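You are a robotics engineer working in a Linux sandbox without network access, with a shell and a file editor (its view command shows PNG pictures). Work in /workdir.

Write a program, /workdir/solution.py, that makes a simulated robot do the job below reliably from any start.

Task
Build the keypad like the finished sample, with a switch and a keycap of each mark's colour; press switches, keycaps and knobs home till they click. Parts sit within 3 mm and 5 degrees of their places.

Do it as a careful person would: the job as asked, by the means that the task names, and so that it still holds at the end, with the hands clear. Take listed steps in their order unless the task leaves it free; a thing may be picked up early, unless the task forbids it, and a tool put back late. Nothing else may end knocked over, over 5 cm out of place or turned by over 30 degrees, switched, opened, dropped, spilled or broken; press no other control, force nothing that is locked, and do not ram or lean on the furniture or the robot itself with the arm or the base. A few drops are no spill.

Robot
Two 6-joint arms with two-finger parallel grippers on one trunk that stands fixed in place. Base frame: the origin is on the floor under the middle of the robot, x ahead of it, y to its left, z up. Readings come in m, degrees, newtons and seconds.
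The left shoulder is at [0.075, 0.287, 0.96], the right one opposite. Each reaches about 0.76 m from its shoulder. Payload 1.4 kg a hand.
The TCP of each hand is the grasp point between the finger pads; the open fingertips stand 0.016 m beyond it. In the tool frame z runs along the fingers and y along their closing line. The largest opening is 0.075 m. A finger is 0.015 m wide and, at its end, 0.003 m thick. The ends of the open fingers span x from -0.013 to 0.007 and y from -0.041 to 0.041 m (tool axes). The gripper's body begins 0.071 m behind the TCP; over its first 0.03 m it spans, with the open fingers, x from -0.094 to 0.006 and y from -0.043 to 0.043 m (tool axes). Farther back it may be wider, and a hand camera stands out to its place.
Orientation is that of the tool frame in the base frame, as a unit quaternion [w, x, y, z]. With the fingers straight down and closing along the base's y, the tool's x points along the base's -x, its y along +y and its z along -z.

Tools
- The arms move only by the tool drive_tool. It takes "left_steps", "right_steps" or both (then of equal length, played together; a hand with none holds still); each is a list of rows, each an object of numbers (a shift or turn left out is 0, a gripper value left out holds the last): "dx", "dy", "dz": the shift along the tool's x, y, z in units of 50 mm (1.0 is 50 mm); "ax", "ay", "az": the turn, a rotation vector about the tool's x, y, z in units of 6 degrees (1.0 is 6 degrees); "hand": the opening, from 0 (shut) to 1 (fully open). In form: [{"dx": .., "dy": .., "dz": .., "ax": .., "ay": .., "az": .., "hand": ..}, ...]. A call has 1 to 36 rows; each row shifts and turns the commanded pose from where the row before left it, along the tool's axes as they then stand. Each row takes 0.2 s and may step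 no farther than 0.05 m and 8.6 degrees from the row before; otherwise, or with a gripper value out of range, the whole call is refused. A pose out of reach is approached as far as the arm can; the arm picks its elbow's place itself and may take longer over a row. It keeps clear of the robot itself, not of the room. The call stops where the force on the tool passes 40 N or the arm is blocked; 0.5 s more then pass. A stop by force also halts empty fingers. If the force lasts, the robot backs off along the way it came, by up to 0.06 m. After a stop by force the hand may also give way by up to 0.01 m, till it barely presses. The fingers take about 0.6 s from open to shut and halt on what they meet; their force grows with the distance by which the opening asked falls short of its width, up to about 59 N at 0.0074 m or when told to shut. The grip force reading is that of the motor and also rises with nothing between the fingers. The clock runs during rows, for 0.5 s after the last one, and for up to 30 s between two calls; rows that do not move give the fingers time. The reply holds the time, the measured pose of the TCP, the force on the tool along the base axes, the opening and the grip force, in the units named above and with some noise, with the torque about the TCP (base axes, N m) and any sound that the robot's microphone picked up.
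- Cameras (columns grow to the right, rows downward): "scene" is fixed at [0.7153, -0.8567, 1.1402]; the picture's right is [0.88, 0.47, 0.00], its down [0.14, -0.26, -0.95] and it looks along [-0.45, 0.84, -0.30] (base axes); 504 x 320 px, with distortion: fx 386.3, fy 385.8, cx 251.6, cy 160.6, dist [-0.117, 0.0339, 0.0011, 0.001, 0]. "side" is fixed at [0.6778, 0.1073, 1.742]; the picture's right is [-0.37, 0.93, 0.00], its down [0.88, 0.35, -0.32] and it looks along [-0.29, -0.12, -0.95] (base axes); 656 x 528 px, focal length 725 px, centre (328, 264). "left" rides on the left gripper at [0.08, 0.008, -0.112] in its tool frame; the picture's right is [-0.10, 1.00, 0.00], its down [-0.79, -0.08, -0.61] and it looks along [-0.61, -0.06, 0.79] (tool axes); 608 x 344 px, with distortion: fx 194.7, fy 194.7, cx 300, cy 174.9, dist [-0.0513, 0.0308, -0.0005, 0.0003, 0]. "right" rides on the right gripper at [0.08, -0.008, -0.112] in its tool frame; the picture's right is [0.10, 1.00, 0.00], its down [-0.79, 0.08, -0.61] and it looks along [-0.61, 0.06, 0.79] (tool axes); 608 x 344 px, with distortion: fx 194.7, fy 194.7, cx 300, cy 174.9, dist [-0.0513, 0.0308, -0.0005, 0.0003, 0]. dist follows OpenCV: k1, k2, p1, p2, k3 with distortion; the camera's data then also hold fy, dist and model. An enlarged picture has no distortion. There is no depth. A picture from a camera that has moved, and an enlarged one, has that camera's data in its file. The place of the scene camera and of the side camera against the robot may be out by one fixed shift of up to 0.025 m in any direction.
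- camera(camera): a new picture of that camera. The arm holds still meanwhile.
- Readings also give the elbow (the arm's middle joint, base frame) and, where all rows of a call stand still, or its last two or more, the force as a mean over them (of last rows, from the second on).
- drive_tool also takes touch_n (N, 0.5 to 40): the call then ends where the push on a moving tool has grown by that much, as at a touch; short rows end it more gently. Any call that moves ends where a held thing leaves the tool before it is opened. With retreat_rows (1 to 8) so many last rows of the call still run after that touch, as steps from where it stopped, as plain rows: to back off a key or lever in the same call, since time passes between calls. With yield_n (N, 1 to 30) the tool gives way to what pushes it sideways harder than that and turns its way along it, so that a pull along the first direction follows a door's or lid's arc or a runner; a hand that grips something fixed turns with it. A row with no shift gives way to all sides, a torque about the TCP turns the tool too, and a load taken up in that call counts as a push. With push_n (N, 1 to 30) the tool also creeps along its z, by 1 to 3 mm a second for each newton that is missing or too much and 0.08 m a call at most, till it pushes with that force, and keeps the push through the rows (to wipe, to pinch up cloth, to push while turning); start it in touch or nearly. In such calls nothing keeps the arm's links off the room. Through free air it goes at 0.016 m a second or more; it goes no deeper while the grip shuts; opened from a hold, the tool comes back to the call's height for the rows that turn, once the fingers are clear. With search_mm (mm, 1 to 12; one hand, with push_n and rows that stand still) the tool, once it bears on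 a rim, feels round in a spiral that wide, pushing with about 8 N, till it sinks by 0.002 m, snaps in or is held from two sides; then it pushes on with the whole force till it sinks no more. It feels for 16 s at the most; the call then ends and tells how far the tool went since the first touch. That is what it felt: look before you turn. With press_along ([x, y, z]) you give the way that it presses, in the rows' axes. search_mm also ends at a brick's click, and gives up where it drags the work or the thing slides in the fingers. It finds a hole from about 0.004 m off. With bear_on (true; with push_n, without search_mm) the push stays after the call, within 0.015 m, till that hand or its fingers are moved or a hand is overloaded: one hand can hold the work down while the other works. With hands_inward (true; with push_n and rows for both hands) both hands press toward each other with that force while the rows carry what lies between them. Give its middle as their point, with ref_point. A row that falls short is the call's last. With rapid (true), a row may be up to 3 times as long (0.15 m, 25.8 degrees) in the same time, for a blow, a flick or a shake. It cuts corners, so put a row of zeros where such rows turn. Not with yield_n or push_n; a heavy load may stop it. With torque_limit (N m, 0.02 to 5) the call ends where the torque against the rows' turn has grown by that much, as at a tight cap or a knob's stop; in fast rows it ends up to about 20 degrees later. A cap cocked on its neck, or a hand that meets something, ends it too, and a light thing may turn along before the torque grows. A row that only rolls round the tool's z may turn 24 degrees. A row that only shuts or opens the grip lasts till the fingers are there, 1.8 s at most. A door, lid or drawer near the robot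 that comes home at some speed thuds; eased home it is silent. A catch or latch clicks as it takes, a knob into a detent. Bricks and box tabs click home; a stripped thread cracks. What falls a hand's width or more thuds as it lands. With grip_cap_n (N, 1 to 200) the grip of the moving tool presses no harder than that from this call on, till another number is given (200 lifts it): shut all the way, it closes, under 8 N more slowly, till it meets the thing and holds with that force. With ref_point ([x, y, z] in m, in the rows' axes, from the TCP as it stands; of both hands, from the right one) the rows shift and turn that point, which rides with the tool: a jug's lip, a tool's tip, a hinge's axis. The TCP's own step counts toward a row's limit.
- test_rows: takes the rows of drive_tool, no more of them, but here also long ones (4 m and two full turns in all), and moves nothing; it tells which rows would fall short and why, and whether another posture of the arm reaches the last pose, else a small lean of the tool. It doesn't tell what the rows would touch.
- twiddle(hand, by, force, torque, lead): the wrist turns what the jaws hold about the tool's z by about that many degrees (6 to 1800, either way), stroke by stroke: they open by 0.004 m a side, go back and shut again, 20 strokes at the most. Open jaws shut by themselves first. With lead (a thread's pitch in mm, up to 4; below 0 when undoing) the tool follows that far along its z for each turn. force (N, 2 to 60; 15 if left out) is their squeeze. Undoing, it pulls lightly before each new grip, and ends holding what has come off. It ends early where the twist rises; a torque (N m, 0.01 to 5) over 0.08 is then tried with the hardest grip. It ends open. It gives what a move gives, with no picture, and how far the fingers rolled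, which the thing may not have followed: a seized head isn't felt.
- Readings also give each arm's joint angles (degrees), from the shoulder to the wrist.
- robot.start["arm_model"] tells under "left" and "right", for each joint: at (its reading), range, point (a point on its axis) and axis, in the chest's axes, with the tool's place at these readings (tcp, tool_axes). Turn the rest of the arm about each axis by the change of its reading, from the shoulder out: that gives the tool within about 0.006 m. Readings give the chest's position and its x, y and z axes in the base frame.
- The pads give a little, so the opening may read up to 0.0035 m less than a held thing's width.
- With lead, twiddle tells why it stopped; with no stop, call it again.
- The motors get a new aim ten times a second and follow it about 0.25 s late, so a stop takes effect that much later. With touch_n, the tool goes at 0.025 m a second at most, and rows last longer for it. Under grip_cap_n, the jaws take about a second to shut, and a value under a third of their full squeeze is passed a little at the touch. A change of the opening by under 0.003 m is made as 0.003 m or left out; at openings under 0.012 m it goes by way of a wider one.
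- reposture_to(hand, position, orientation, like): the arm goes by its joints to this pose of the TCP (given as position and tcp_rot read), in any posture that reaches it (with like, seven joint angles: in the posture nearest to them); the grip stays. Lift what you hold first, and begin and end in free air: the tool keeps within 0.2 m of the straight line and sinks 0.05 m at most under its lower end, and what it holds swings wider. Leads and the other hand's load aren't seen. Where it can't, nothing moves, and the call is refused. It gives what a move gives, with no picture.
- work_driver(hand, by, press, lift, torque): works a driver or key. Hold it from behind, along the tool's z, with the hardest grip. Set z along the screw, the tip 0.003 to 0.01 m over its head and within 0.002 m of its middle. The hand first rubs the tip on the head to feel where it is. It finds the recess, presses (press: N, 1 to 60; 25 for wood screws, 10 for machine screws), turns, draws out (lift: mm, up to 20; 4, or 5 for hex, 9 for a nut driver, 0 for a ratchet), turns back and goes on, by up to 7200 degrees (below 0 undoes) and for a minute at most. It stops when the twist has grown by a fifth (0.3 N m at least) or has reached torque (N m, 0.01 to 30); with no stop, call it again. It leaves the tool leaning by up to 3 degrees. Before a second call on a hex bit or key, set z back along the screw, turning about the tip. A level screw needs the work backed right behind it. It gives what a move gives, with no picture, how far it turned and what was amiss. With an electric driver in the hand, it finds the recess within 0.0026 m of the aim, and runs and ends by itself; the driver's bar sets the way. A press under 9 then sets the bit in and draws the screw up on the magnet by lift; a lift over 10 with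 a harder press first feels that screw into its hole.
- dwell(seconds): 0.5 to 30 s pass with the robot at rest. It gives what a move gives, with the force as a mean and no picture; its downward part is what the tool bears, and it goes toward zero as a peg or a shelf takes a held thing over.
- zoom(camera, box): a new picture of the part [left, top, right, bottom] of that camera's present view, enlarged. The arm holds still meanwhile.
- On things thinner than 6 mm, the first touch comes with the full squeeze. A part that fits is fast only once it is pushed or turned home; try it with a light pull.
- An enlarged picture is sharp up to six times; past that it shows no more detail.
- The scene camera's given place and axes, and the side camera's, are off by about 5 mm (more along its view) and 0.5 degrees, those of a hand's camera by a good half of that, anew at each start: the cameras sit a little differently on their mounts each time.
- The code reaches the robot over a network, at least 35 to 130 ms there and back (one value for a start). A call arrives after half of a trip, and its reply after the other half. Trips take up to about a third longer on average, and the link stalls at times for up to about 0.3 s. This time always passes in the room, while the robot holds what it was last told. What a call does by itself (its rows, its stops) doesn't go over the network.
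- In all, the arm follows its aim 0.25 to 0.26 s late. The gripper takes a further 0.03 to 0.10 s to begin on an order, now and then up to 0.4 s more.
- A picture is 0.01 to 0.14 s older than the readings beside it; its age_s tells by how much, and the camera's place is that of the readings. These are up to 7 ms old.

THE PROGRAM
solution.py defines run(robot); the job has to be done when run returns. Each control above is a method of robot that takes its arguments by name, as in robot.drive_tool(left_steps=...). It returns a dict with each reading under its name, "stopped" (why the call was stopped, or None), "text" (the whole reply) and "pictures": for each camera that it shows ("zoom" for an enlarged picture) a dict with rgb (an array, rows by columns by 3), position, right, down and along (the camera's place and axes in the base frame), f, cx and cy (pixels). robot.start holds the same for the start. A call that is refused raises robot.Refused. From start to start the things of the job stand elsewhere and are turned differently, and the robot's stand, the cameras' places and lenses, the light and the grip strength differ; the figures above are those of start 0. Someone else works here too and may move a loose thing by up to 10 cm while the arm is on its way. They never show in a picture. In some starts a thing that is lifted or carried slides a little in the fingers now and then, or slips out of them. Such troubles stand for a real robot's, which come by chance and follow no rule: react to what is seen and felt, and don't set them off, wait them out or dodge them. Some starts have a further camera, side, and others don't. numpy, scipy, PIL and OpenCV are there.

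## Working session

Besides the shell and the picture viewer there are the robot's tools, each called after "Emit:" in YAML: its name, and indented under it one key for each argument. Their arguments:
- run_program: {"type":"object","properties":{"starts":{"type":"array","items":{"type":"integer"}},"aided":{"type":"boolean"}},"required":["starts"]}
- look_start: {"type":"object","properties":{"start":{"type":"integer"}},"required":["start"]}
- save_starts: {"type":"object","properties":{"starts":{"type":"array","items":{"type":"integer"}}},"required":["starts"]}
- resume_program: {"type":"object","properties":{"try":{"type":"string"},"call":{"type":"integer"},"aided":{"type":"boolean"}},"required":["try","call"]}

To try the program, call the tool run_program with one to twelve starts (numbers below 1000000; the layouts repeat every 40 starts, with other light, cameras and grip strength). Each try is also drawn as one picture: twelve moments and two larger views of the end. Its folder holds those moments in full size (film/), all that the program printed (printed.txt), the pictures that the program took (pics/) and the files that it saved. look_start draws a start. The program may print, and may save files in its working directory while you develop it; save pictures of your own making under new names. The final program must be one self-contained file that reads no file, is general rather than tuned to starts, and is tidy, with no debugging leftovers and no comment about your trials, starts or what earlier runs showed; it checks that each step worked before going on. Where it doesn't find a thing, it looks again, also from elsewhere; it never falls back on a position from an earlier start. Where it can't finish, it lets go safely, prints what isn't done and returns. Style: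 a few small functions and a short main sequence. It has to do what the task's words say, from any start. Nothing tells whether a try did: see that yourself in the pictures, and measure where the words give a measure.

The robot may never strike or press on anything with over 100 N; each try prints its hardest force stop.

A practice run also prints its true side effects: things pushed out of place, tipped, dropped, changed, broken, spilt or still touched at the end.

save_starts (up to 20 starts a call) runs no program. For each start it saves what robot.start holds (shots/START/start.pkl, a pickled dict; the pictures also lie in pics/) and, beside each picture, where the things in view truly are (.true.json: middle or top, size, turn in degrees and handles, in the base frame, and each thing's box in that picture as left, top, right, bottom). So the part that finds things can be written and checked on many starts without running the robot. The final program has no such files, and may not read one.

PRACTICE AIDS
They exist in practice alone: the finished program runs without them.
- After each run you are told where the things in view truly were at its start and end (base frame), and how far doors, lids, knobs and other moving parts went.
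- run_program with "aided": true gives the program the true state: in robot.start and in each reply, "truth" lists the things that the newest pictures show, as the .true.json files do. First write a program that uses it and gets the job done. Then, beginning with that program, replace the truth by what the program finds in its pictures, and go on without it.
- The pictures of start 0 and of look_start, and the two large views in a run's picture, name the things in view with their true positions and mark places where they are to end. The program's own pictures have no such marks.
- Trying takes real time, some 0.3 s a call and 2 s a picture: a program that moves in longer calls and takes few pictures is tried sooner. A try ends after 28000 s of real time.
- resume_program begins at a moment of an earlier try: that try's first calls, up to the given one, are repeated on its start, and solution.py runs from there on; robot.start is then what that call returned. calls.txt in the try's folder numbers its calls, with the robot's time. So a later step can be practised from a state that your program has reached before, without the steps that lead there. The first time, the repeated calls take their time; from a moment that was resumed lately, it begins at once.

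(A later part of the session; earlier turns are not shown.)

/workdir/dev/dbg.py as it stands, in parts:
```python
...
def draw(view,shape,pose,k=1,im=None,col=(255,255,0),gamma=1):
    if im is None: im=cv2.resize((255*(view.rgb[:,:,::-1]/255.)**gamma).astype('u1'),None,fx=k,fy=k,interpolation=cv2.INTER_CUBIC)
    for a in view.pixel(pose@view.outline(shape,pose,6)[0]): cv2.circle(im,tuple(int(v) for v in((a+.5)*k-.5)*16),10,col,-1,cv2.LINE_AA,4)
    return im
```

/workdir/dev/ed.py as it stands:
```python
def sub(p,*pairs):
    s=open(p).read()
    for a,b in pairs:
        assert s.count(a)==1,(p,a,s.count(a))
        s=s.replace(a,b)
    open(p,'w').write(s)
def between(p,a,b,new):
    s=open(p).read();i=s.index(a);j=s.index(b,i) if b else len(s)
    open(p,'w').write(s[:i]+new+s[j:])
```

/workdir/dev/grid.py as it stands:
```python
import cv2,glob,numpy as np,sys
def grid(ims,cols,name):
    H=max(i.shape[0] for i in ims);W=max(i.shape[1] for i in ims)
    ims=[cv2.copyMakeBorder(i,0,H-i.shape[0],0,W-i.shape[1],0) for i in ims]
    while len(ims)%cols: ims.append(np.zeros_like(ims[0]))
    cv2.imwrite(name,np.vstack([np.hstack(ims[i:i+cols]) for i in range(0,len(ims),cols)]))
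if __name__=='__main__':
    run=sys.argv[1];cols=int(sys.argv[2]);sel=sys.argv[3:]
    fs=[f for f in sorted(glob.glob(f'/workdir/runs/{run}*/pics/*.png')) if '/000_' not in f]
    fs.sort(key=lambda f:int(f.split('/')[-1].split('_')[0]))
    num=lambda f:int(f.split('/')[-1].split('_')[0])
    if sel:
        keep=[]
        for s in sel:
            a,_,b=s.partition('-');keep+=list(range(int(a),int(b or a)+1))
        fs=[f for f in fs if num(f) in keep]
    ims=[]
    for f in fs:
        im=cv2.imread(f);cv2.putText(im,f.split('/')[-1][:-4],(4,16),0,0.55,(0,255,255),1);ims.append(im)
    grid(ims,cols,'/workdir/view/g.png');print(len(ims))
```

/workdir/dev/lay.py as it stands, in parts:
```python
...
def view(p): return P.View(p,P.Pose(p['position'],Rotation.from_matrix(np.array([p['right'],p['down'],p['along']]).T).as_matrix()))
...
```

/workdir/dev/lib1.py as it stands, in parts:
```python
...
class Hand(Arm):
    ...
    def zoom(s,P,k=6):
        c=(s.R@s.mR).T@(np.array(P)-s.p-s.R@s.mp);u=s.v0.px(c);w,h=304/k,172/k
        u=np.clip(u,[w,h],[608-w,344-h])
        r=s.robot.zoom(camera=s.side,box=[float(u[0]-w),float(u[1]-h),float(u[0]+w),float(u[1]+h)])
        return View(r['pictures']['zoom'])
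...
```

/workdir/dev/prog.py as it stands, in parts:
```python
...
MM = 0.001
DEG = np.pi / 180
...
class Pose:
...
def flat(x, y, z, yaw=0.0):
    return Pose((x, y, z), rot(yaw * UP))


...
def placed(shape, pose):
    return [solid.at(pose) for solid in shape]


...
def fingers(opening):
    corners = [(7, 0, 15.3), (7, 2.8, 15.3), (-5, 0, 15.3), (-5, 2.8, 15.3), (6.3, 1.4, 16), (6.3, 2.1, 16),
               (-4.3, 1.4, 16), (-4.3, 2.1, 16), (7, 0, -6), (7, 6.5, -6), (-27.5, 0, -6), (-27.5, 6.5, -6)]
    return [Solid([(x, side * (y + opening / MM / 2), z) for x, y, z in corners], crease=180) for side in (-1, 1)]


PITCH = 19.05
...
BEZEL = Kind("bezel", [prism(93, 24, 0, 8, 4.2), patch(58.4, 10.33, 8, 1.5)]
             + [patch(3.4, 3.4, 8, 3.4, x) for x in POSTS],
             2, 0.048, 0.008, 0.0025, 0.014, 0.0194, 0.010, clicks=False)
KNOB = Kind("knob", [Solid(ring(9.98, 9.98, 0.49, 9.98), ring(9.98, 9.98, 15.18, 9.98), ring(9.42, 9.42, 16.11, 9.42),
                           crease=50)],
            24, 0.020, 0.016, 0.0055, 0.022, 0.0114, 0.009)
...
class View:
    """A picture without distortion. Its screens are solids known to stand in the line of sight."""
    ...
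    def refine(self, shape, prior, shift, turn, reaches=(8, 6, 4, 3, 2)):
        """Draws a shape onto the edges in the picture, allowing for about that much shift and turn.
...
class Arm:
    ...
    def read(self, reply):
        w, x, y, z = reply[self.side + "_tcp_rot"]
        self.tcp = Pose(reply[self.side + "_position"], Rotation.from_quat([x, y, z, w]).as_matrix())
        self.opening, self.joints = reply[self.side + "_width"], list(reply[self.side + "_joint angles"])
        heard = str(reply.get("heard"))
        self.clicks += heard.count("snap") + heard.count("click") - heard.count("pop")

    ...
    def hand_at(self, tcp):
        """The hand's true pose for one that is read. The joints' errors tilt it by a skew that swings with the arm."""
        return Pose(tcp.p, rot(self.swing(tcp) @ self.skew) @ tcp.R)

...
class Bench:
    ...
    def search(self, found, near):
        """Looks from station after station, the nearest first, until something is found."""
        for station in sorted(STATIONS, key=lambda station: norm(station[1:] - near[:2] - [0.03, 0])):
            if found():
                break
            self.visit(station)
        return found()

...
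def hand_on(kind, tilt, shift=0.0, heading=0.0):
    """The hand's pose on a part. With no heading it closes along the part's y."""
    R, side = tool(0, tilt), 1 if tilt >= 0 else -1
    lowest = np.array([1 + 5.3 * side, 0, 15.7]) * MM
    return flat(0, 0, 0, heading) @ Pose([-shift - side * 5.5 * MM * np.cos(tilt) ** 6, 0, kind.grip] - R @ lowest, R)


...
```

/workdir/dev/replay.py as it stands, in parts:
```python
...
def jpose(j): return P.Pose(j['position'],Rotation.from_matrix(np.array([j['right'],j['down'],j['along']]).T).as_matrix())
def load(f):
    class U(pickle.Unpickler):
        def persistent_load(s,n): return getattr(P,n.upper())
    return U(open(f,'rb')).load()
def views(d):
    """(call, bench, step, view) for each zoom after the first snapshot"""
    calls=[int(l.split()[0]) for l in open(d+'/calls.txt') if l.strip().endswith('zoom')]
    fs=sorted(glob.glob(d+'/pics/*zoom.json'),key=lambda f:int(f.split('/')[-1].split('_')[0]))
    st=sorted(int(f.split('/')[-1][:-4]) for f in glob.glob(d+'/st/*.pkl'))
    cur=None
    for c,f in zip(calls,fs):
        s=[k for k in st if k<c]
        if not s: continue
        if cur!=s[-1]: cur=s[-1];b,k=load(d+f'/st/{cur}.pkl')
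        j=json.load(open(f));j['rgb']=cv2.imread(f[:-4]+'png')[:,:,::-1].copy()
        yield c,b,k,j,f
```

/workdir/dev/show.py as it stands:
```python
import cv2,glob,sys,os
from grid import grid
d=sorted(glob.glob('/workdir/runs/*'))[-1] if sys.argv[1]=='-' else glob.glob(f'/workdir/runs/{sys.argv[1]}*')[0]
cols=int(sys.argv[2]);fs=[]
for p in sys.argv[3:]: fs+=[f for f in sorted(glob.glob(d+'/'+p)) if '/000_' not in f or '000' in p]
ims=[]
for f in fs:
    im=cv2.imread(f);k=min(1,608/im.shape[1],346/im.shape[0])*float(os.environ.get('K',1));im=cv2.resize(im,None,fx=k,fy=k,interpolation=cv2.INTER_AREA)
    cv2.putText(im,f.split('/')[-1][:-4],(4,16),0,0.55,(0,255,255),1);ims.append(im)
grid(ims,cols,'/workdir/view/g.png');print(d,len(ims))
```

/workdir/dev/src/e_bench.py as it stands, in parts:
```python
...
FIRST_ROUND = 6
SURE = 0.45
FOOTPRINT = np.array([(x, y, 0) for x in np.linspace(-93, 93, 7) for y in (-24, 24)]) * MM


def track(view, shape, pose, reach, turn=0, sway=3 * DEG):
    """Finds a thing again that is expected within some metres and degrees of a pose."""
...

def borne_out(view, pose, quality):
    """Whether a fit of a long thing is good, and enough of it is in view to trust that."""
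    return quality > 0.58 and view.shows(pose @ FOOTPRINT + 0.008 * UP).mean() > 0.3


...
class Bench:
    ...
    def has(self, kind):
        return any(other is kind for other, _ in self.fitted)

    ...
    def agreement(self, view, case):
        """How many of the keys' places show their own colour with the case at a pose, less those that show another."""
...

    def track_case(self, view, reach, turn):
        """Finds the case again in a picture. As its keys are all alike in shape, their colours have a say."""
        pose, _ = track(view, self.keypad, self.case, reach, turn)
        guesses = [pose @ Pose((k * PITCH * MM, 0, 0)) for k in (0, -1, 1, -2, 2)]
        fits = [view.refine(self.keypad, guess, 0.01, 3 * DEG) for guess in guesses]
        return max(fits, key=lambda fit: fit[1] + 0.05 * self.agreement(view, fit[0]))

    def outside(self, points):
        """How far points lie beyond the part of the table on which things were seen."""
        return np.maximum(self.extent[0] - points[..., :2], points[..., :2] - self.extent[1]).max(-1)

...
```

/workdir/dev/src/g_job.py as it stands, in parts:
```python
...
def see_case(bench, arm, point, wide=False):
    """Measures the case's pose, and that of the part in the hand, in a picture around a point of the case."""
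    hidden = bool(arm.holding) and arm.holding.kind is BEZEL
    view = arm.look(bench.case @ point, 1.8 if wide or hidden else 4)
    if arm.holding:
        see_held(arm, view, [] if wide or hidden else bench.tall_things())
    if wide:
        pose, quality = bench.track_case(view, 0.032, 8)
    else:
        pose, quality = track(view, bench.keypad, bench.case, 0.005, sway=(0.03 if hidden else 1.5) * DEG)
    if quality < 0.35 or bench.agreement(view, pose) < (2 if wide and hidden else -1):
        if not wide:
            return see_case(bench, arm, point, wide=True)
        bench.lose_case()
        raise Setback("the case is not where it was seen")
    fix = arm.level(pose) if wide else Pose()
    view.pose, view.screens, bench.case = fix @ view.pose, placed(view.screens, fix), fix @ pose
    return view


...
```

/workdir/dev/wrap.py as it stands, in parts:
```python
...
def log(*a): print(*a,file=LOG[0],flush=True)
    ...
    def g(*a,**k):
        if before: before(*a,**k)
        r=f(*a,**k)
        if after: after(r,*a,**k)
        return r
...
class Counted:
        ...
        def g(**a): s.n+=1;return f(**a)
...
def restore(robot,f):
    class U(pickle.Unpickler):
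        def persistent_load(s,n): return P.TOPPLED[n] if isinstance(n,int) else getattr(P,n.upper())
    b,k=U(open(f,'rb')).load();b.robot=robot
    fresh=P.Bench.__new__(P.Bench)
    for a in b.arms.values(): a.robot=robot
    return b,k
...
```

```bash
cd /workdir/dev; K=0.8 python3 show.py 038_start4035 3 'v184*' 'v188*' 'v189*' 'v190*' 'v194*' 'v205*' 'v214*' 'v215*' 'v216*'; grep -n "see v\|inspect" ../runs/038_start4035/log.txt | sed -n '/v17[5-9]\|v18[0-4]/p' | cut -c1-180
```

```text
/workdir/runs/038_start4035 9
303:  inspect v175 <[0.1 0.  1. ] [-0.4  1.2  0.5]> q0.83
310:   see v178 W case q0.68 lean 0.0 agree 5 held q0.85 d[ 0.2  0.  -0. ] rel <[-1.  57.3 41.2] [ 0.3  0.1 -0.5]> rim 19.4
311:   see v179  case q0.74 lean 0.0 agree 6 held q0.93 d[0.1 0.1 0.2] rel <[-2.3  3.3 31. ] [-0.2  0.1  0.2]> rim 19.4
312:   see v180  case q0.82 lean 0.0 agree 6 held q0.89 d[0.2 0.  0.1] rel <[-2.3 -0.1 26.1] [-0.1  0.1  0.2]> rim 19.4
313:   see v181  case q0.77 lean 0.0 agree 6 held q0.88 d[ 0.2 -0.   0.3] rel <[ 1.8  0.6 20.2] [ 0.1 -0.   0.2]> rim 19.4
314:   see v182  case q0.77 lean 0.0 agree 6 held q0.93 d[0.2 0.1 0.2] rel <[ 1.5  0.4 20. ] [-0.   0.1  0. ]> rim 19.4
316:   see v183  case q0.79 lean 0.0 agree 6 held q0.95 d[0.2 0.  0.1] rel <[ 1.1  0.2 20.3] [-0.3  0.   0. ]> rim 19.4
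318:  inspect v184 <[ 1.7 -0.7  2.6] [-0.4 -0.3 -0. ]> q0.96
```

View /workdir/view/g.png

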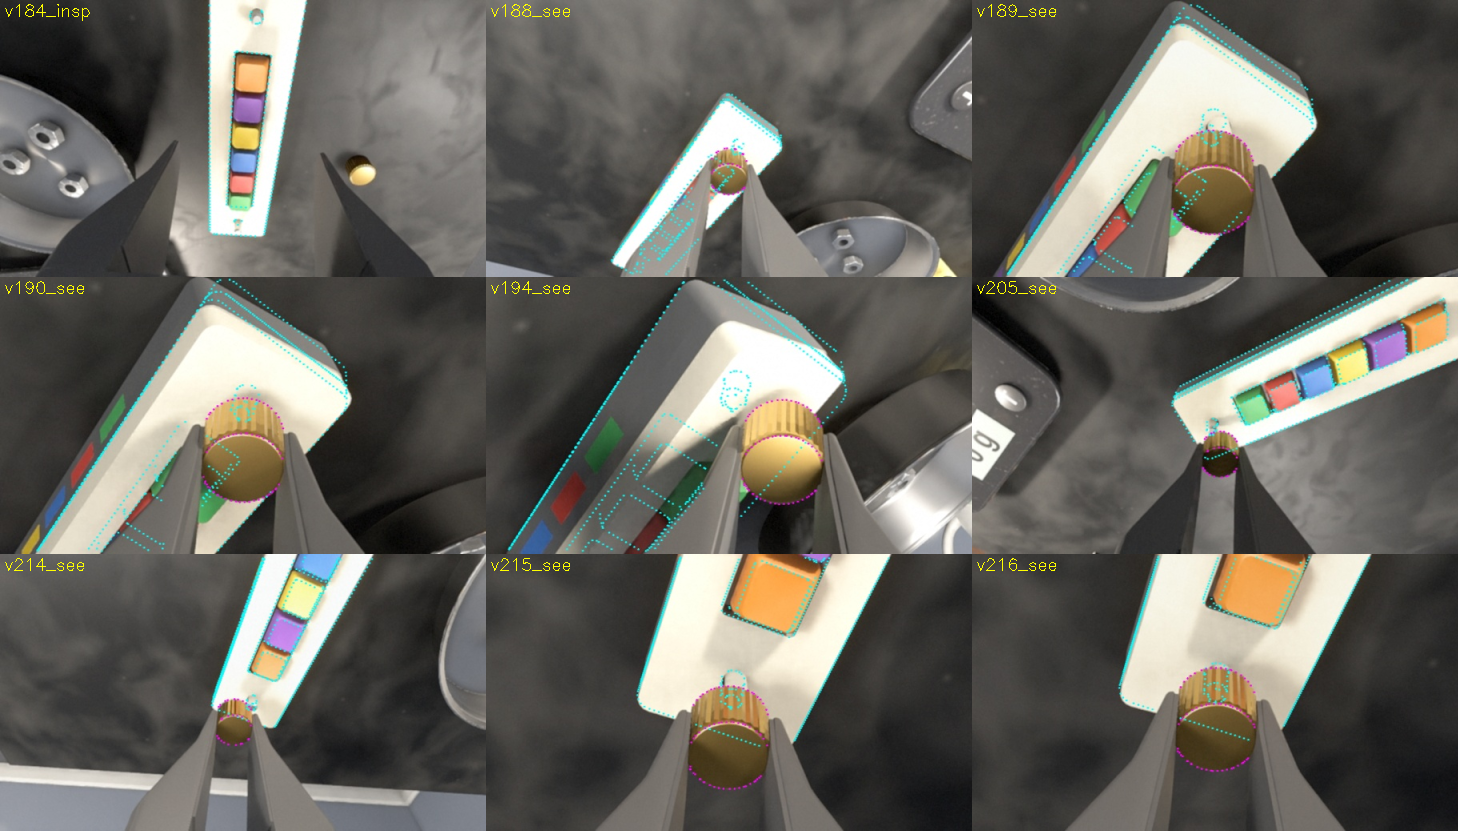

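```bash
cd /workdir; python3 - <<'EOF'
import re,glob,numpy as np
W=[];N=[]
for f in sorted(glob.glob('runs/03[78]*/log.txt')):
    part=''
    for l in open(f):
        if l.startswith('=='): part=l.split()[2]
        m=re.search(r'see (v\d+) (W?) case q([\d.]+) lean ([\d.]+)',l)
        if m:
            (W if m[2] else N).append((float(m[4]),float(m[3])))
            if float(m[4])>2.8 and not ('4035' in f and 188<=int(m[1][1:])<=197): print(f[5:18],part,l.strip()[:150])
            elif m[2] and float(m[3])<.66: print(' lowq',f[5:18],part,l.strip()[:150])
for x in (W,N): print(len(x),np.percentile(np.array(x),[1,5,50,90,97],axis=0).T)
EOF
```

```text
 lowq 037_start3018 bezel see v186 W case q0.58 lean 0.2 held q0.72 d[-0.2 -0.   1. ] rel <[-5.9 43.4 41.3] [-0.9 -0.5  0.5]> rim 19.4
 lowq 037_start3018 knob see v193 W case q0.59 lean 1.3 held q0.90 d[0.4 0.1 0.2] rel <[-0.   0.8 34.9] [-1.   0.4  0.1]> rim 11.4
037_start3018 knob see v194  case q0.77 lean 3.1 held q0.94 d[0.5 0.  0.1] rel <[-3.4 -0.2 27.4] [-2.4  0.6  0. ]> rim 11.4
 lowq 037_start4024 switch see v124 W case q0.62 lean 1.5 held q0.38/0.41/0.44/0.55/0.62/0.49/0.46/0.48/0.67/0.39 d[0.2 0.  0.2] rel <[-6.6 11.9 42.6] [1.2 1.6 0.2]> rim 5.0
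037_start4024 bezel see v217 W case q0.67 lean 3.2 held q0.80 d[0.1 0.1 0.2] rel <[-44.5  22.   35.4] [ 2.1  1.7 -0.6]> rim 19.4
037_start4024 bezel see v218  case q0.46 lean 3.2 held q0.80 d[0.2 0.1 1.1] rel <[-45.6  20.1  26.3] [ 1.7  1.8 -0.5]> rim 19.4
037_start4026 knob see v201  case q0.79 lean 2.9 held q0.71 d[0.2 0.1 0.1] rel <[ 1.3 -0.9 23.1] [-1.3 -0.6  0.4]> rim 11.4
037_start4026 knob see v202  case q0.68 lean 3.7 held q0.70 d[ 0.3  0.1 -0.1] rel <[ 0.2 -0.1 17.4] [-0.9  0.9  0.4]> rim 11.4
037_start4026 knob see v203  case q0.74 lean 4.6 held q0.65 d[0.3 0.1 0. ] rel <[-1.8  1.3  9.8] [-0.7  0.8  0.1]> rim 11.4
 lowq 037_start4028 knob see v176 W case q0.62 lean 0.6 held q0.92 d[ 0.1  0.1 -0. ] rel <[ 7.1 -0.8 33.6] [-0.6 -0.3 -0.7]> rim 11.4
 lowq 038_start4030 bezel see v156 W case q0.60 lean 0.1 agree 5 held q0.84 d[ 0.5 -0.4  0.1] rel <[-2.1 60.8 37.4] [ 0.7  1.1 -0.7]> rim 19.4
 lowq 038_start4034 bezel see v161 W case q0.63 lean 0.2 agree 5 held q0.80 d[0.4 0.  0.2] rel <[  0.9 -62.5  43.8] [ 0.5 -0.5 -1.1]> rim 19.4
 lowq 038_start4035 knob see v188 W case q0.61 lean 9.6 agree 0 held q0.77 d[ 0.1 -0.  -0. ] rel <[-0.2 -1.6 30.5] [-8.3  3.8  0.3]> rim 11.4
 lowq 038_start4035 knob see v196 W case q0.42 lean 58.5 agree 0 held q0.67 d[0.4 0.2 0.2] rel <[ 26.2 -11.9  -7.8] [-8.   1.3 -0.1]> rim 11.4
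038_start4035 knob see v214 W case q0.79 lean 3.0 agree 3 held q0.70 d[ 0.4 -0.   0.1] rel <[-7.7 -9.8 32.6] [-3.9 -1.8  0. ]> rim 11.4
038_start4035 knob see v215  case q0.73 lean 3.7 agree 1 held q0.70 d[ 0.5  0.  -0. ] rel <[-0.1 -0.4 21.9] [-1.6  0.9  0.4]> rim 11.4
038_start4035 knob see v216  case q0.70 lean 5.0 agree 1 held q0.71 d[0.4 0.  0. ] rel <[-1.2  0.3 17.1] [-1.2  0.6 -0.3]> rim 11.4
038_start4035 knob see v217  case q0.57 lean 4.0 agree 1
 lowq 038_start4036 keycap see v160 W case q0.65 lean 0.3 agree 5 held q0.96 d[0.8 0.1 0.5] rel <[ 3.  -1.2 28.3] [ 0.8 -0.3  0.6]> rim 4.2
 lowq 038_start4036 knob see v175 W case q0.58 lean 1.0 agree 5 held q0.87 d[0.5 0.1 0.2] rel <[ 3.1  9.2 37.4] [-0.3  1.4 -0. ]> rim 11.4
038_start4038 switch see v012 W case q0.41 lean 6.5 agree 0 held q0.72 d[-0.2  0.1 -0.1] rel <[-9.9 -1.1 12.2] [3.8 6.4 2.7]> rim 5.0
 lowq 038_start4038 switch see v077 W case q0.63 lean 2.1 agree 4 held q0.28/0.46/0.43/0.44/0.35/0.46/0.37/0.31/0.37/0.39 d[-0.2  0.2 -0.1] rel <[ 8.1  2.6 40.4] [ 0.1 -2.4 -0. 
 lowq 038_start4038 knob see v186 W case q0.62 lean 0.7 agree 0 held q0.91 d[ 0.   0.2 -0.2] rel <[ 3.3  2.2 30.4] [-1.2 -1.  -0.2]> rim 11.4
038_start4038 knob see v188  case q0.53 lean 3.1 agree 1 held q0.94 d[ 0.1 -0.  -0.4] rel <[ 0.  -0.4 16. ] [-1.4  0.5 -0.6]> rim 11.4
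038_start4038 knob see v192  case q0.48 lean 3.3 agree 1 held q0.96 d[ 0.2 -0.  -0.4] rel <[-1.2 -0.1  8.7] [-0.3  0.8  0.4]> rim 11.4
304 [[0.     0.     0.2    0.9    1.691 ]
 [0.5803 0.67   0.81   0.9    0.94  ]]
1060 [[0.    0.1   0.3   0.9   1.746]
 [0.5   0.68  0.83  0.89  0.92 ]]
```

```bash
cd /workdir/dev; python3 - <<'EOF'
from ed import *
between('src/e_bench.py','    def track_case(','    def outside(','''    def track_case(self, view, reach, turn):
        """Finds the case again in a picture. As its keys are all alike in shape, their colours have a say."""
        pose, _ = track(view, self.keypad, self.case, reach, turn)
        guesses = [pose @ Pose((k * PITCH * MM, 0, 0)) for k in (0, -1, 1, -2, 2)]
        fits = [view.refine(self.keypad, guess, 0.01, 3 * DEG) for guess in guesses]
        fits.append(track(view, self.keypad, flat(*pose.p, pose.yaw), 0.012, sway=RIGID))
        return max(fits, key=lambda fit: credit(*fit) + 0.05 * self.agreement(view, fit[0]))

''')
sub('src/e_bench.py',('SURE = 0.45\n','SURE = 0.45\nRIGID = 0.03 * DEG\n'),
('''def borne_out(view, pose, quality):''','''def credit(pose, quality):
    """How far a fit of a thing that lies level is to be trusted."""
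    return quality - 0.035 * pose.lean / DEG


def borne_out(view, pose, quality):'''))
sub('src/g_job.py',('''        pose, quality = track(view, bench.keypad, bench.case, 0.005, sway=(0.03 if hidden else 1.5) * DEG)
    if quality < 0.35 or''','''        sway = RIGID if hidden or bench.has(BEZEL) else 1.5 * DEG
        pose, quality = track(view, bench.keypad, bench.case, 0.005, sway=sway)
    if credit(pose, quality) < 0.33 or'''))
EOF
sh mk.sh; cat > t20.py <<'EOF'
# replay the wide look of a knob step
import sys,json,cv2,numpy as np,glob,re
import wrap,prog as P
from replay import jpose
from dbg import draw
from grid import grid
ims=[]
for run,step in [a.split(':') for a in sys.argv[1:]]:
    d=glob.glob('/workdir/runs/'+run)[0];L=open(d+'/log.txt').read()
    c0=int(re.search(f'step {step} call (\\d+)',L)[1]);b,k=wrap.restore(None,d+f'/st/{c0}.pkl')
    calls=[int(l.split()[0]) for l in open(d+'/calls.txt') if l.strip().endswith('zoom')]
    fs=sorted(glob.glob(d+'/pics/*zoom.json'),key=lambda f:int(f.split('/')[-1].split('_')[0]))
    for c,f in zip(calls,fs):
        j=json.load(open(f))
        if c>c0 and 345<j['f']<356: break
    seg=L[L.index(f'step {step} call'):];seg=seg[:seg.index(' W case')];side=re.findall(r'knob (left|right)',seg)[-1]
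    j['rgb']=cv2.imread(f[:-4]+'png')[:,:,::-1].copy();arm=b.arms[side]
    hand=arm.hand_at(jpose(j)@arm.mount.inv);v=P.View(j,hand@arm.mount,P.placed(P.fingers(.0186),hand))
    tilt=np.arccos(-hand.R[2,2]);v.screens+=P.placed(P.KNOB.shape,hand@P.hand_on(P.KNOB,tilt).inv)
    v.fits=[];pose,q=b.track_case(v,.032,8)
    print(run,step,c,'prior',b.case,'->',pose,f'q{q:.2f} lean {pose.lean/P.DEG:.1f}',[(round(x[2],2),round(x[1].lean/P.DEG,1)) for x in v.fits])
    ims.append(draw(v,b.keypad,pose,col=(255,255,0),gamma=.75))
grid(ims,2,'/workdir/view/g.png')
EOF
python3 t20.py 038_start4035:13 038_start4035:14 038_start4038:13 038_start4036:13 037_start4026:14 037_start3018:13 2>&1 | sed 's/np.float64//g'
```

```text
038_start4035 13 632 prior <[ 508.3 -167.7  752. ] [   0.     0.  -103.2]> -> <[ 518.  -171.4  759.2] [   0.    -0.  -108.6]> q0.76 lean 0.0 [(0.57, (4.6)), (0.55, (4.2)), (0.53, (4.4)), (0.44, (3.3)), (0.53, (6.9)), (0.37, (3.3)), (0.76, (0.0))]
038_start4035 14 632 prior <[ 514.1 -163.8  758.2] [  -1.1   -1.  -107.7]> -> <[ 520.4 -163.6  759.1] [   0.    -0.  -108.5]> q0.67 lean 0.0 [(0.6, (5.5)), (0.6, (5.5)), (0.61, (5.6)), (0.53, (5.5)), (0.43, (5.8)), (0.44, (5.4)), (0.67, (0.0))]
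038_start4038 13 581 prior <[465.2 -86.9 753.2] [ -0.1  -0.2 -82.3]> -> <[460.5 -86.4 758.3] [ -0.   -0.  -82.1]> q0.84 lean 0.0 [(0.83, (0.5)), (0.83, (0.6)), (0.67, (1.5)), (0.64, (1.0)), (0.49, (1.4)), (0.52, (3.2)), (0.84, (0.0))]
038_start4036 13 531 prior <[466.3  36.2 755.2] [ 0.5 -0.  82.5]> -> <[470.3  40.4 758.1] [-0.  -0.  82.5]> q0.62 lean 0.0 [(0.79, (6.1)), (0.84, (7.1)), (0.64, (6.0)), (0.62, (7.6)), (0.47, (6.3)), (0.56, (7.6)), (0.62, (0.0))]
037_start4026 14 570 prior <[442.  -28.7 756.8] [  0.7   0.2 -93.7]> -> <[435.5 -30.  762.6] [  0.    0.  -93.5]> q0.81 lean 0.0 [(0.85, (2.4)), (0.85, (2.4)), (0.66, (1.7)), (0.58, (2.0)), (0.51, (1.8)), (0.53, (2.1)), (0.81, (0.0))]
037_start3018 13 635 prior <[ 486.8 -176.5  750.9] [  0.1   0.1 -84.9]> -> <[ 487.  -173.7  755.6] [ -1.8   0.4 -85. ]> q0.77 lean 1.7 [(0.79, (1.6)), (0.77, (1.7)), (0.65, (3.3)), (0.61, (2.1)), (0.5, (6.6)), (0.53, (2.1)), (0.68, (0.0))]
```

View /workdir/view/g.png

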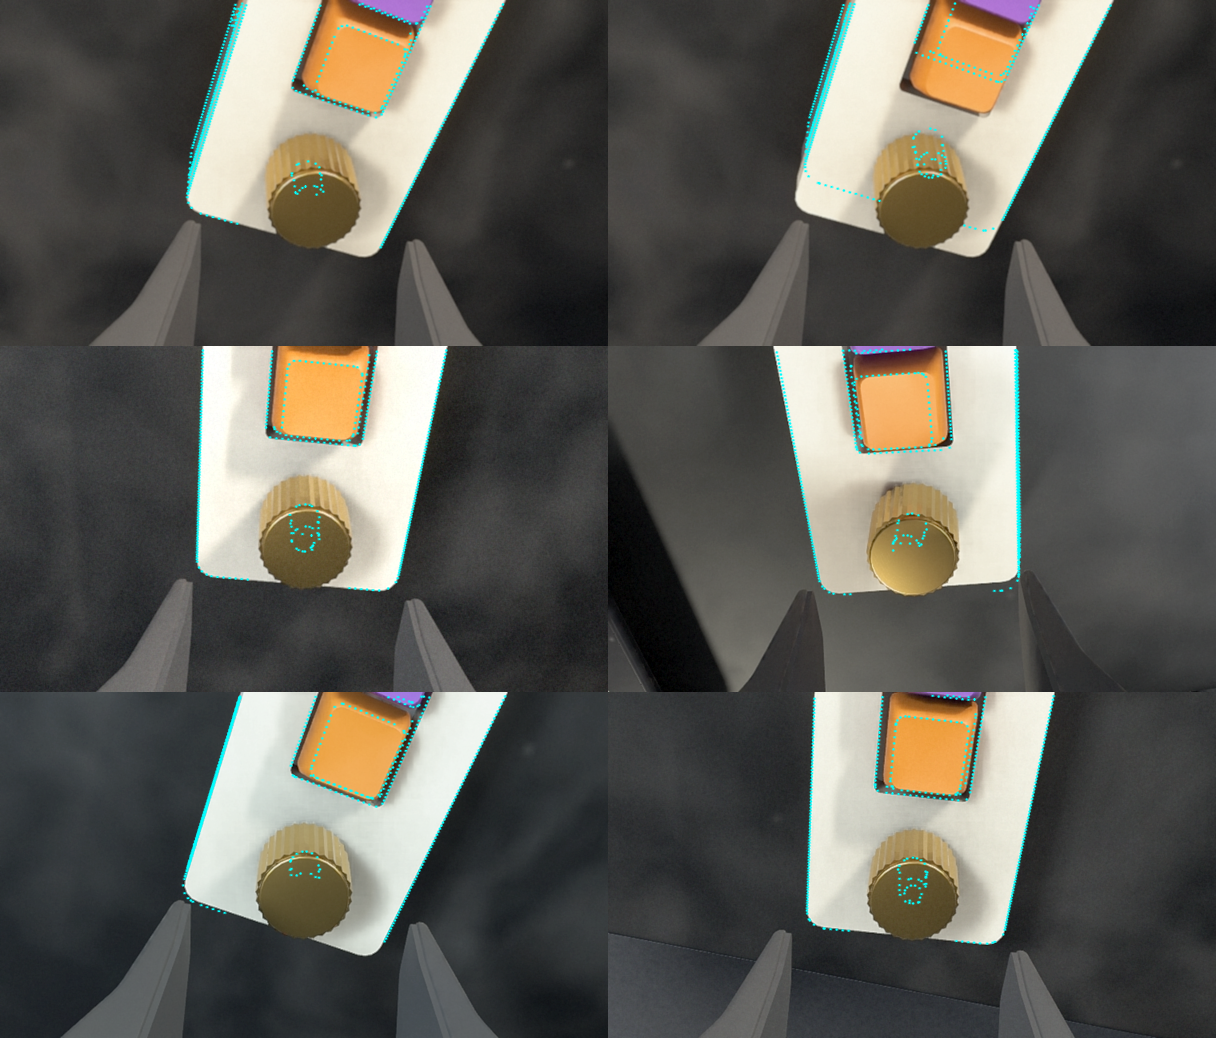

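```bash
cd /workdir/dev; sed -i "s/if c>c0 and 345<j\['f'\]<356: break/if c>c0 and any(abs(j['f']\/a.lens['f']-1.8)<.02 for a in b.arms.values()): break/" t20.py; python3 t20.py 038_start4035:13 038_start4035:14 038_start4038:13 038_start4036:13 037_start4026:14 037_start3018:13 2>&1 | sed 's/np.float64//g'
```

```text
038_start4035 13 632 prior <[ 508.3 -167.7  752. ] [   0.     0.  -103.2]> -> <[ 518.  -171.4  759.2] [   0.    -0.  -108.6]> q0.76 lean 0.0 [(0.57, (4.6)), (0.55, (4.2)), (0.53, (4.4)), (0.44, (3.3)), (0.53, (6.9)), (0.37, (3.3)), (0.76, (0.0))]
038_start4035 14 632 prior <[ 514.1 -163.8  758.2] [  -1.1   -1.  -107.7]> -> <[ 520.4 -163.6  759.1] [   0.    -0.  -108.5]> q0.67 lean 0.0 [(0.6, (5.5)), (0.6, (5.5)), (0.61, (5.6)), (0.53, (5.5)), (0.43, (5.8)), (0.44, (5.4)), (0.67, (0.0))]
038_start4038 13 581 prior <[465.2 -86.9 753.2] [ -0.1  -0.2 -82.3]> -> <[460.5 -86.4 758.3] [ -0.   -0.  -82.1]> q0.84 lean 0.0 [(0.83, (0.5)), (0.83, (0.6)), (0.67, (1.5)), (0.64, (1.0)), (0.49, (1.4)), (0.52, (3.2)), (0.84, (0.0))]
038_start4036 13 531 prior <[466.3  36.2 755.2] [ 0.5 -0.  82.5]> -> <[470.3  40.4 758.1] [-0.  -0.  82.5]> q0.62 lean 0.0 [(0.79, (6.1)), (0.84, (7.1)), (0.64, (6.0)), (0.62, (7.6)), (0.47, (6.3)), (0.56, (7.6)), (0.62, (0.0))]
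037_start4026 14 570 prior <[442.  -28.7 756.8] [  0.7   0.2 -93.7]> -> <[435.5 -30.  762.6] [  0.    0.  -93.5]> q0.81 lean 0.0 [(0.85, (2.4)), (0.85, (2.4)), (0.66, (1.7)), (0.58, (2.0)), (0.51, (1.8)), (0.53, (2.1)), (0.81, (0.0))]
037_start3018 13 635 prior <[ 486.8 -176.5  750.9] [  0.1   0.1 -84.9]> -> <[ 487.  -173.7  755.6] [ -1.8   0.4 -85. ]> q0.77 lean 1.7 [(0.79, (1.6)), (0.77, (1.7)), (0.65, (3.3)), (0.61, (2.1)), (0.5, (6.6)), (0.53, (2.1)), (0.68, (0.0))]
```

View /workdir/view/g.png

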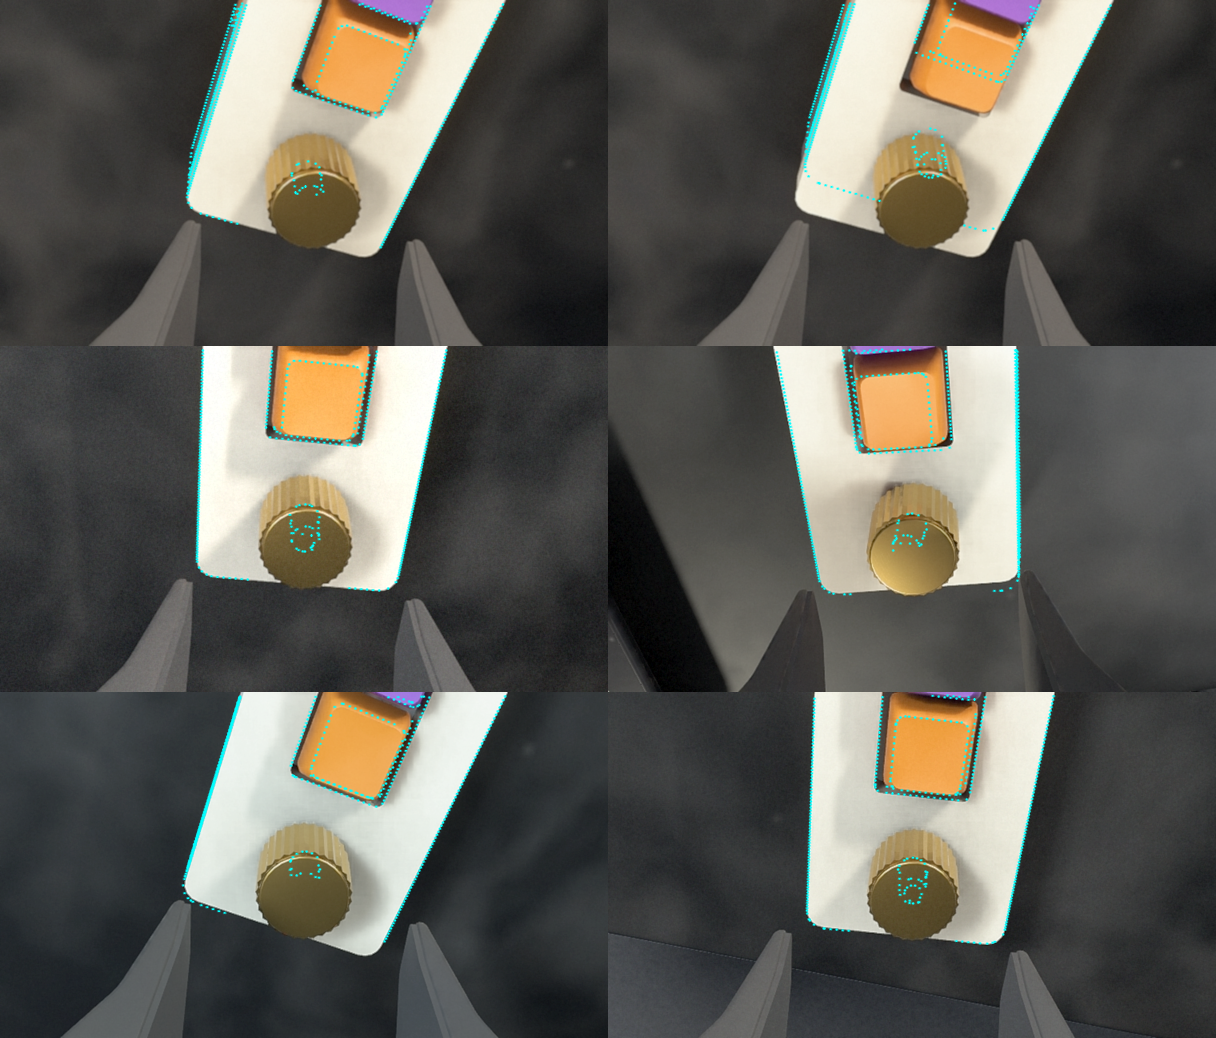

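```bash
cd /workdir/dev; python3 - <<'EOF'
import json,glob
d='/workdir/runs/038_start4035'
calls=[int(l.split()[0]) for l in open(d+'/calls.txt') if l.strip().endswith('zoom')]
fs=sorted(glob.glob(d+'/pics/*zoom.json'),key=lambda f:int(f.split('/')[-1].split('_')[0]))
print([(c,json.load(open(f))['f']) for c,f in zip(calls,fs) if 495<c<545],json.load(open(d+'/pics/000_right.json')))
EOF
```

```text
[(497, 380.9), (499, 380.9), (503, 345.6), (505, 342.9), (507, 342.9), (509, 342.9), (511, 342.9), (513, 343.0), (520, 342.9), (522, 419.7), (525, 1160.6), (527, 1161.8), (531, 342.9), (533, 769.0), (535, 769.0), (537, 769.0), (539, 769.0), (541, 769.0), (543, 768.6)] {'position': [0.198, -0.1935, 1.1214], 'right': [-0.0957, 0.9954, 0.0086], 'down': [0.7851, 0.0702, 0.6154], 'along': [0.6119, 0.0657, -0.7881], 'f': 194.7, 'cx': 300.0, 'cy': 174.9, 'fy': 194.7, 'dist': [-0.0513, 0.0308, -0.0005, 0.0003, 0], 'model': 'radial', 'age_s': 0.086}
```

```bash
cd /workdir/dev; sed -i "s/-1.8)<.02/-1.78)<.06/" t20.py; python3 t20.py 038_start4035:13 038_start4035:14 038_start4038:13 038_start4036:13 037_start4026:14 037_start3018:13 2>&1 | sed 's/np.float64//g'
```

```text
038_start4035 13 531 prior <[ 508.3 -167.7  752. ] [   0.     0.  -103.2]> -> <[ 505.6 -167.6  758.6] [   0.     0.  -103.3]> q0.52 lean 0.0 [(0.6, (9.3)), (0.59, (9.4)), (0.5, (9.4)), (0.41, (9.5)), (0.39, (9.4)), (0.4, (9.6)), (0.52, (0.0))]
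038_start4035 14 618 prior <[ 514.1 -163.8  758.2] [  -1.1   -1.  -107.7]> -> <[ 518.5 -170.4  759.7] [   3.    -1.5 -108.2]> q0.78 lean 2.9 [(0.79, (3.0)), (0.78, (2.9)), (0.66, (4.1)), (0.71, (4.6)), (0.62, (4.1)), (0.67, (4.9)), (0.63, (0.0))]
038_start4038 13 538 prior <[465.2 -86.9 753.2] [ -0.1  -0.2 -82.3]> -> <[463.7 -80.  759.6] [  0.  -0. -82.]> q0.61 lean 0.0 [(0.62, (0.9)), (0.62, (1.0)), (0.43, (0.9)), (0.38, (1.1)), (0.43, (0.9)), (0.35, (1.3)), (0.61, (0.0))]
038_start4036 13 493 prior <[466.3  36.2 755.2] [ 0.5 -0.  82.5]> -> <[466.7  50.1 750.3] [-0.   0.  82.6]> q0.81 lean 0.0 [(0.56, (1.9)), (0.58, (2.1)), (0.5, (1.2)), (0.5, (2.4)), (0.42, (2.9)), (0.38, (6.7)), (0.81, (0.0))]
037_start4026 14 555 prior <[442.  -28.7 756.8] [  0.7   0.2 -93.7]> -> <[435.8 -30.9 762.7] [  0.   -0.  -93.8]> q0.86 lean 0.0 [(0.87, (2.3)), (0.89, (2.3)), (0.8, (2.2)), (0.75, (2.5)), (0.78, (2.2)), (0.67, (2.5)), (0.86, (0.0))]
037_start3018 13 580 prior <[ 486.8 -176.5  750.9] [  0.1   0.1 -84.9]> -> <[ 485.2 -173.7  757. ] [  0.   -0.  -84.8]> q0.58 lean 0.0 [(0.59, (1.2)), (0.58, (1.3)), (0.45, (1.5)), (0.37, (1.4)), (0.41, (1.4)), (0.36, (1.6)), (0.58, (0.0))]
```

View /workdir/view/g.png

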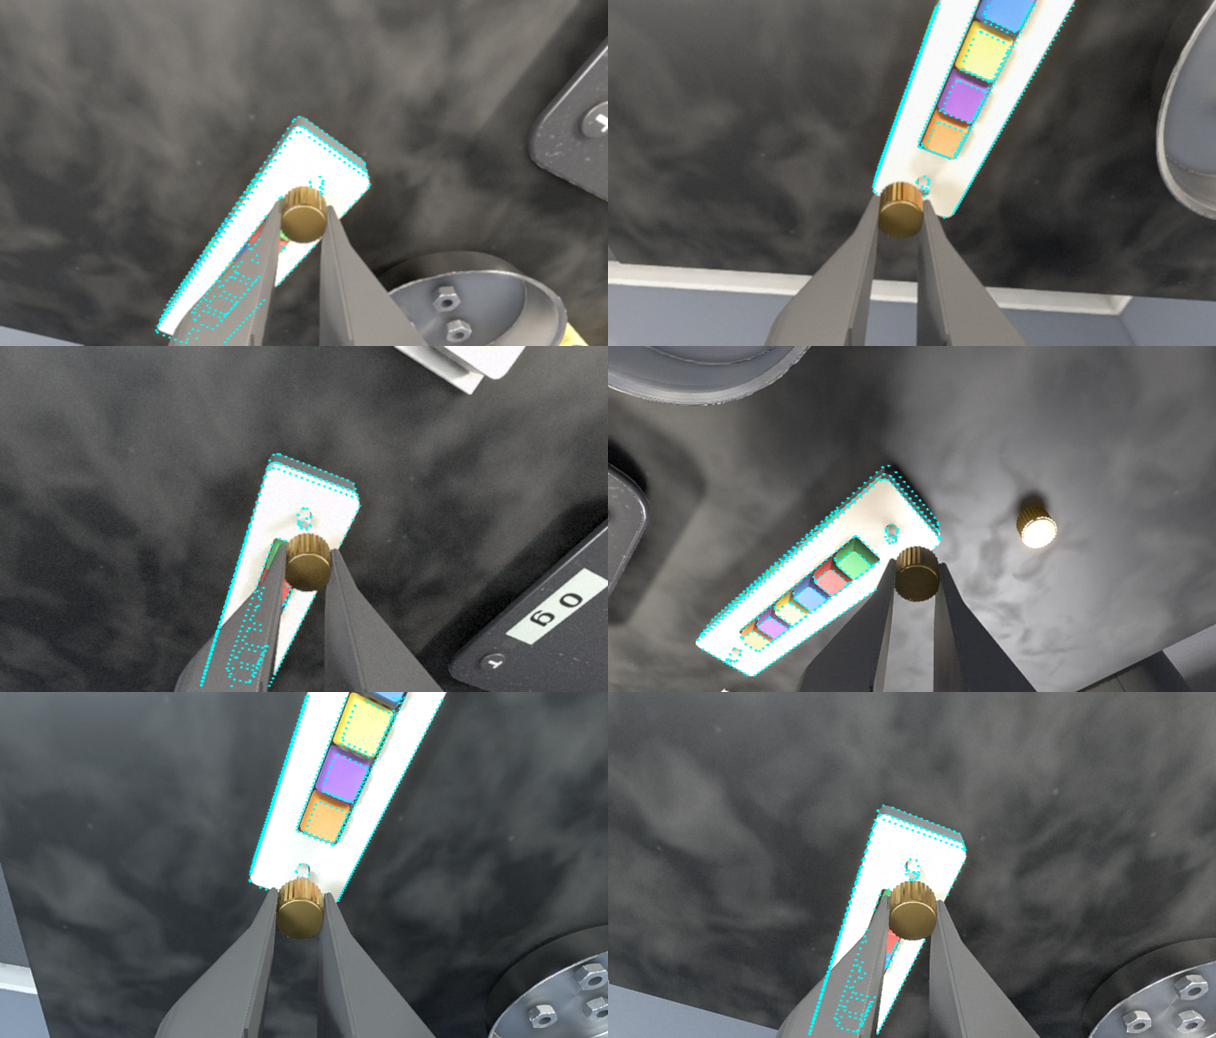

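```bash
cd /workdir/dev; sed -i 's/quality - 0.035 \* pose.lean/quality - 0.055 * pose.lean/' src/e_bench.py; sh mk.sh; python3 t20.py 038_start4035:13 038_start4035:14 2>&1 | sed 's/np.float64//g'; cd ..; sed -n '/step 14/,$p' runs/038_start4029/log.txt | cut -c1-200 | tail -28; cd dev; K=0.8 python3 show.py 038_start4029 3 'v172*' 'v177*' 'v182*' 'v184*' 'v186*' 'v189*' 'v191*' 'v202*' 'v203*'; grep -n "" ../runs/038_start4029/calls.txt | sed -n '545,552p;600,625p' | cut -d: -f2 | tr '\n' ';'
```

```text
038_start4035 13 531 prior <[ 508.3 -167.7  752. ] [   0.     0.  -103.2]> -> <[ 505.6 -167.6  758.6] [   0.     0.  -103.3]> q0.52 lean 0.0 [(0.6, (9.3)), (0.59, (9.4)), (0.5, (9.4)), (0.41, (9.5)), (0.39, (9.4)), (0.4, (9.6)), (0.52, (0.0))]
038_start4035 14 618 prior <[ 514.1 -163.8  758.2] [  -1.1   -1.  -107.7]> -> <[ 517.8 -170.7  758.4] [   0.    -0.  -108.3]> q0.63 lean 0.0 [(0.79, (3.0)), (0.78, (2.9)), (0.66, (4.1)), (0.71, (4.6)), (0.62, (4.1)), (0.67, (4.9)), (0.63, (0.0))]
  scan v196 1 [(('knob', 'brass'), 6, <[394.4 111.2 736.8] [-1.4  1.6 88.6]>, 0.44)]
  scan v197 1 [(('knob', 'brass'), 6, <[399.9  75.8 750.1] [ 0.2 -2.3 -0. ]>, 0.81)]
  plan w20 brass knob left cost 4.4 TOPPLED6 tilt 8 from <[399.9  75.8 750.1] [ 0.2 -2.3 -0. ]> q0.81 to <[420.   90.  756.1] [  0. -52.   0.]> STOP-OVER
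   take v198 q0.72 tip [-3.7 -0.9 18.1] lean 0.6
   take v199 q0.62 tip [-4.8  1.4  4.2] lean 0.4
  gripped 18.5 lag [-0.4  1.  -5.4]
  scan v200 1 [(('knob', 'brass'), False, <[406.6  88.1 752. ] [-0.2  0.2 -0. ]>, 0.71)]
  plan w20 brass knob left cost 3.7  tilt 20 from <[406.6  88.1 752. ] [-0.2  0.2 -0. ]> q0.71 to <[76.  0. 22.] [ 0.  0. 60.]> 
   take v201 q0.76 tip [-5.9  2.6 23.1] lean 0.6
   take v202 q0.76 tip [-4.3  0.2  5. ] lean 0.3
  gripped 18.5 lag [ 0.1  0.8 -4.9]
!! brass knob: it slipped out of the fingers
== brass knob t=1193.0 real 848
  scan v203 1 [(('knob', 'brass'), False, <[401.8 108.1 750.8] [-0.7 -0.7  0. ]>, np.float64(0.68))]
  scan v204 1 [(('knob', 'brass'), False, <[402.5 107.6 750. ] [-1.  -0.7  0. ]>, np.float64(0.78))]
  plan w20 brass knob left cost 3.3  tilt 20 from <[402.5 107.6 750. ] [ -0.8  -0.9 -30. ]> q0.78 to <[76.  0. 22.] [ 0.  0. 60.]> 
   take v205 q0.82 tip [-4.   2.5 21. ] lean 0.5
   take v206 q0.75 tip [-3.8  0.1  4.5] lean 0.4
  gripped 18.7 lag [ 0.   0.1 -4.1]
   see v207 W case q0.92 lean 0.1 agree 5 held q0.77 d[0.3 0.1 0.5] rel <[-2.3  2.9 36.5] [-0.1 -0.5 -0.4]> rim 11.4
   see v208  case q0.91 lean 0.2 agree 2 held q0.80 d[ 0.3 -0.1  0.5] rel <[-1.8 -0.5 24.7] [-0.4 -0.3 -0. ]> rim 11.4
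   see v209  case q0.92 lean 0.3 agree 2 held q0.83 d[ 0.4 -0.1  0.5] rel <[-0.2 -0.5 16.8] [-0.1 -0.5 -0.1]> rim 11.4
   press 9
  heard snap
   press 16
   see v210  case q0.84 lean 0.4 agree 2
  inspect v211 <[ 0.2  0.3 -1. ] [-2.3  1.5 -0. ]> q0.83
END {'calls': 452, 'relay': 10, 'setbacks': {'green switch: it is not where it was seen': 1, 'brass knob: it slipped out of the fingers': 2}, 'poke': 4, 'stops': 1}
545 1006.1 s drive_tool;546 1006.2 s zoom;547 1007.2 s drive_tool;548 1009.6 s drive_tool;549 1011.0 s drive_tool;550 1011.1 s zoom;551 1018.6 s drive_tool;552 1018.7 s zoom;600 1116.0 s drive_tool;601 1117.8 s drive_tool;602 1122.3 s drive_tool;603 1122.5 s zoom;604 1131.3 s drive_tool;605 1131.4 s zoom;606 1134.3 s drive_tool;607 1139.3 s drive_tool;608 1145.8 s drive_tool;609 1145.9 s zoom;610 1148.9 s drive_tool;611 1152.9 s drive_tool;612 1155.5 s drive_tool;613 1155.6 s zoom;614 1158.7 s drive_tool;615 1158.8 s zoom;616 1159.9 s drive_tool;617 1161.7 s drive_tool;618 1165.8 s drive_tool;619 1167.8 s drive_tool;620 1168.8 s drive_tool;621 1169.8 s drive_tool;622 1170.8 s drive_tool;623 1172.2 s drive_tool;624 1174.4 s drive_tool;625 1179.4 s drive_tool;Traceback (most recent call last):
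  File "/workdir/dev/show.py", line 8, in <module>
    im=cv2.imread(f);k=min(1,608/im.shape[1],346/im.shape[0])*float(os.environ.get('K',1));im=cv2.resize(im,None,fx=k,fy=k,interpolation=cv2.INTER_AREA)
                                 ^^^^^^^^
AttributeError: 'NoneType' object has no attribute 'shape'
```

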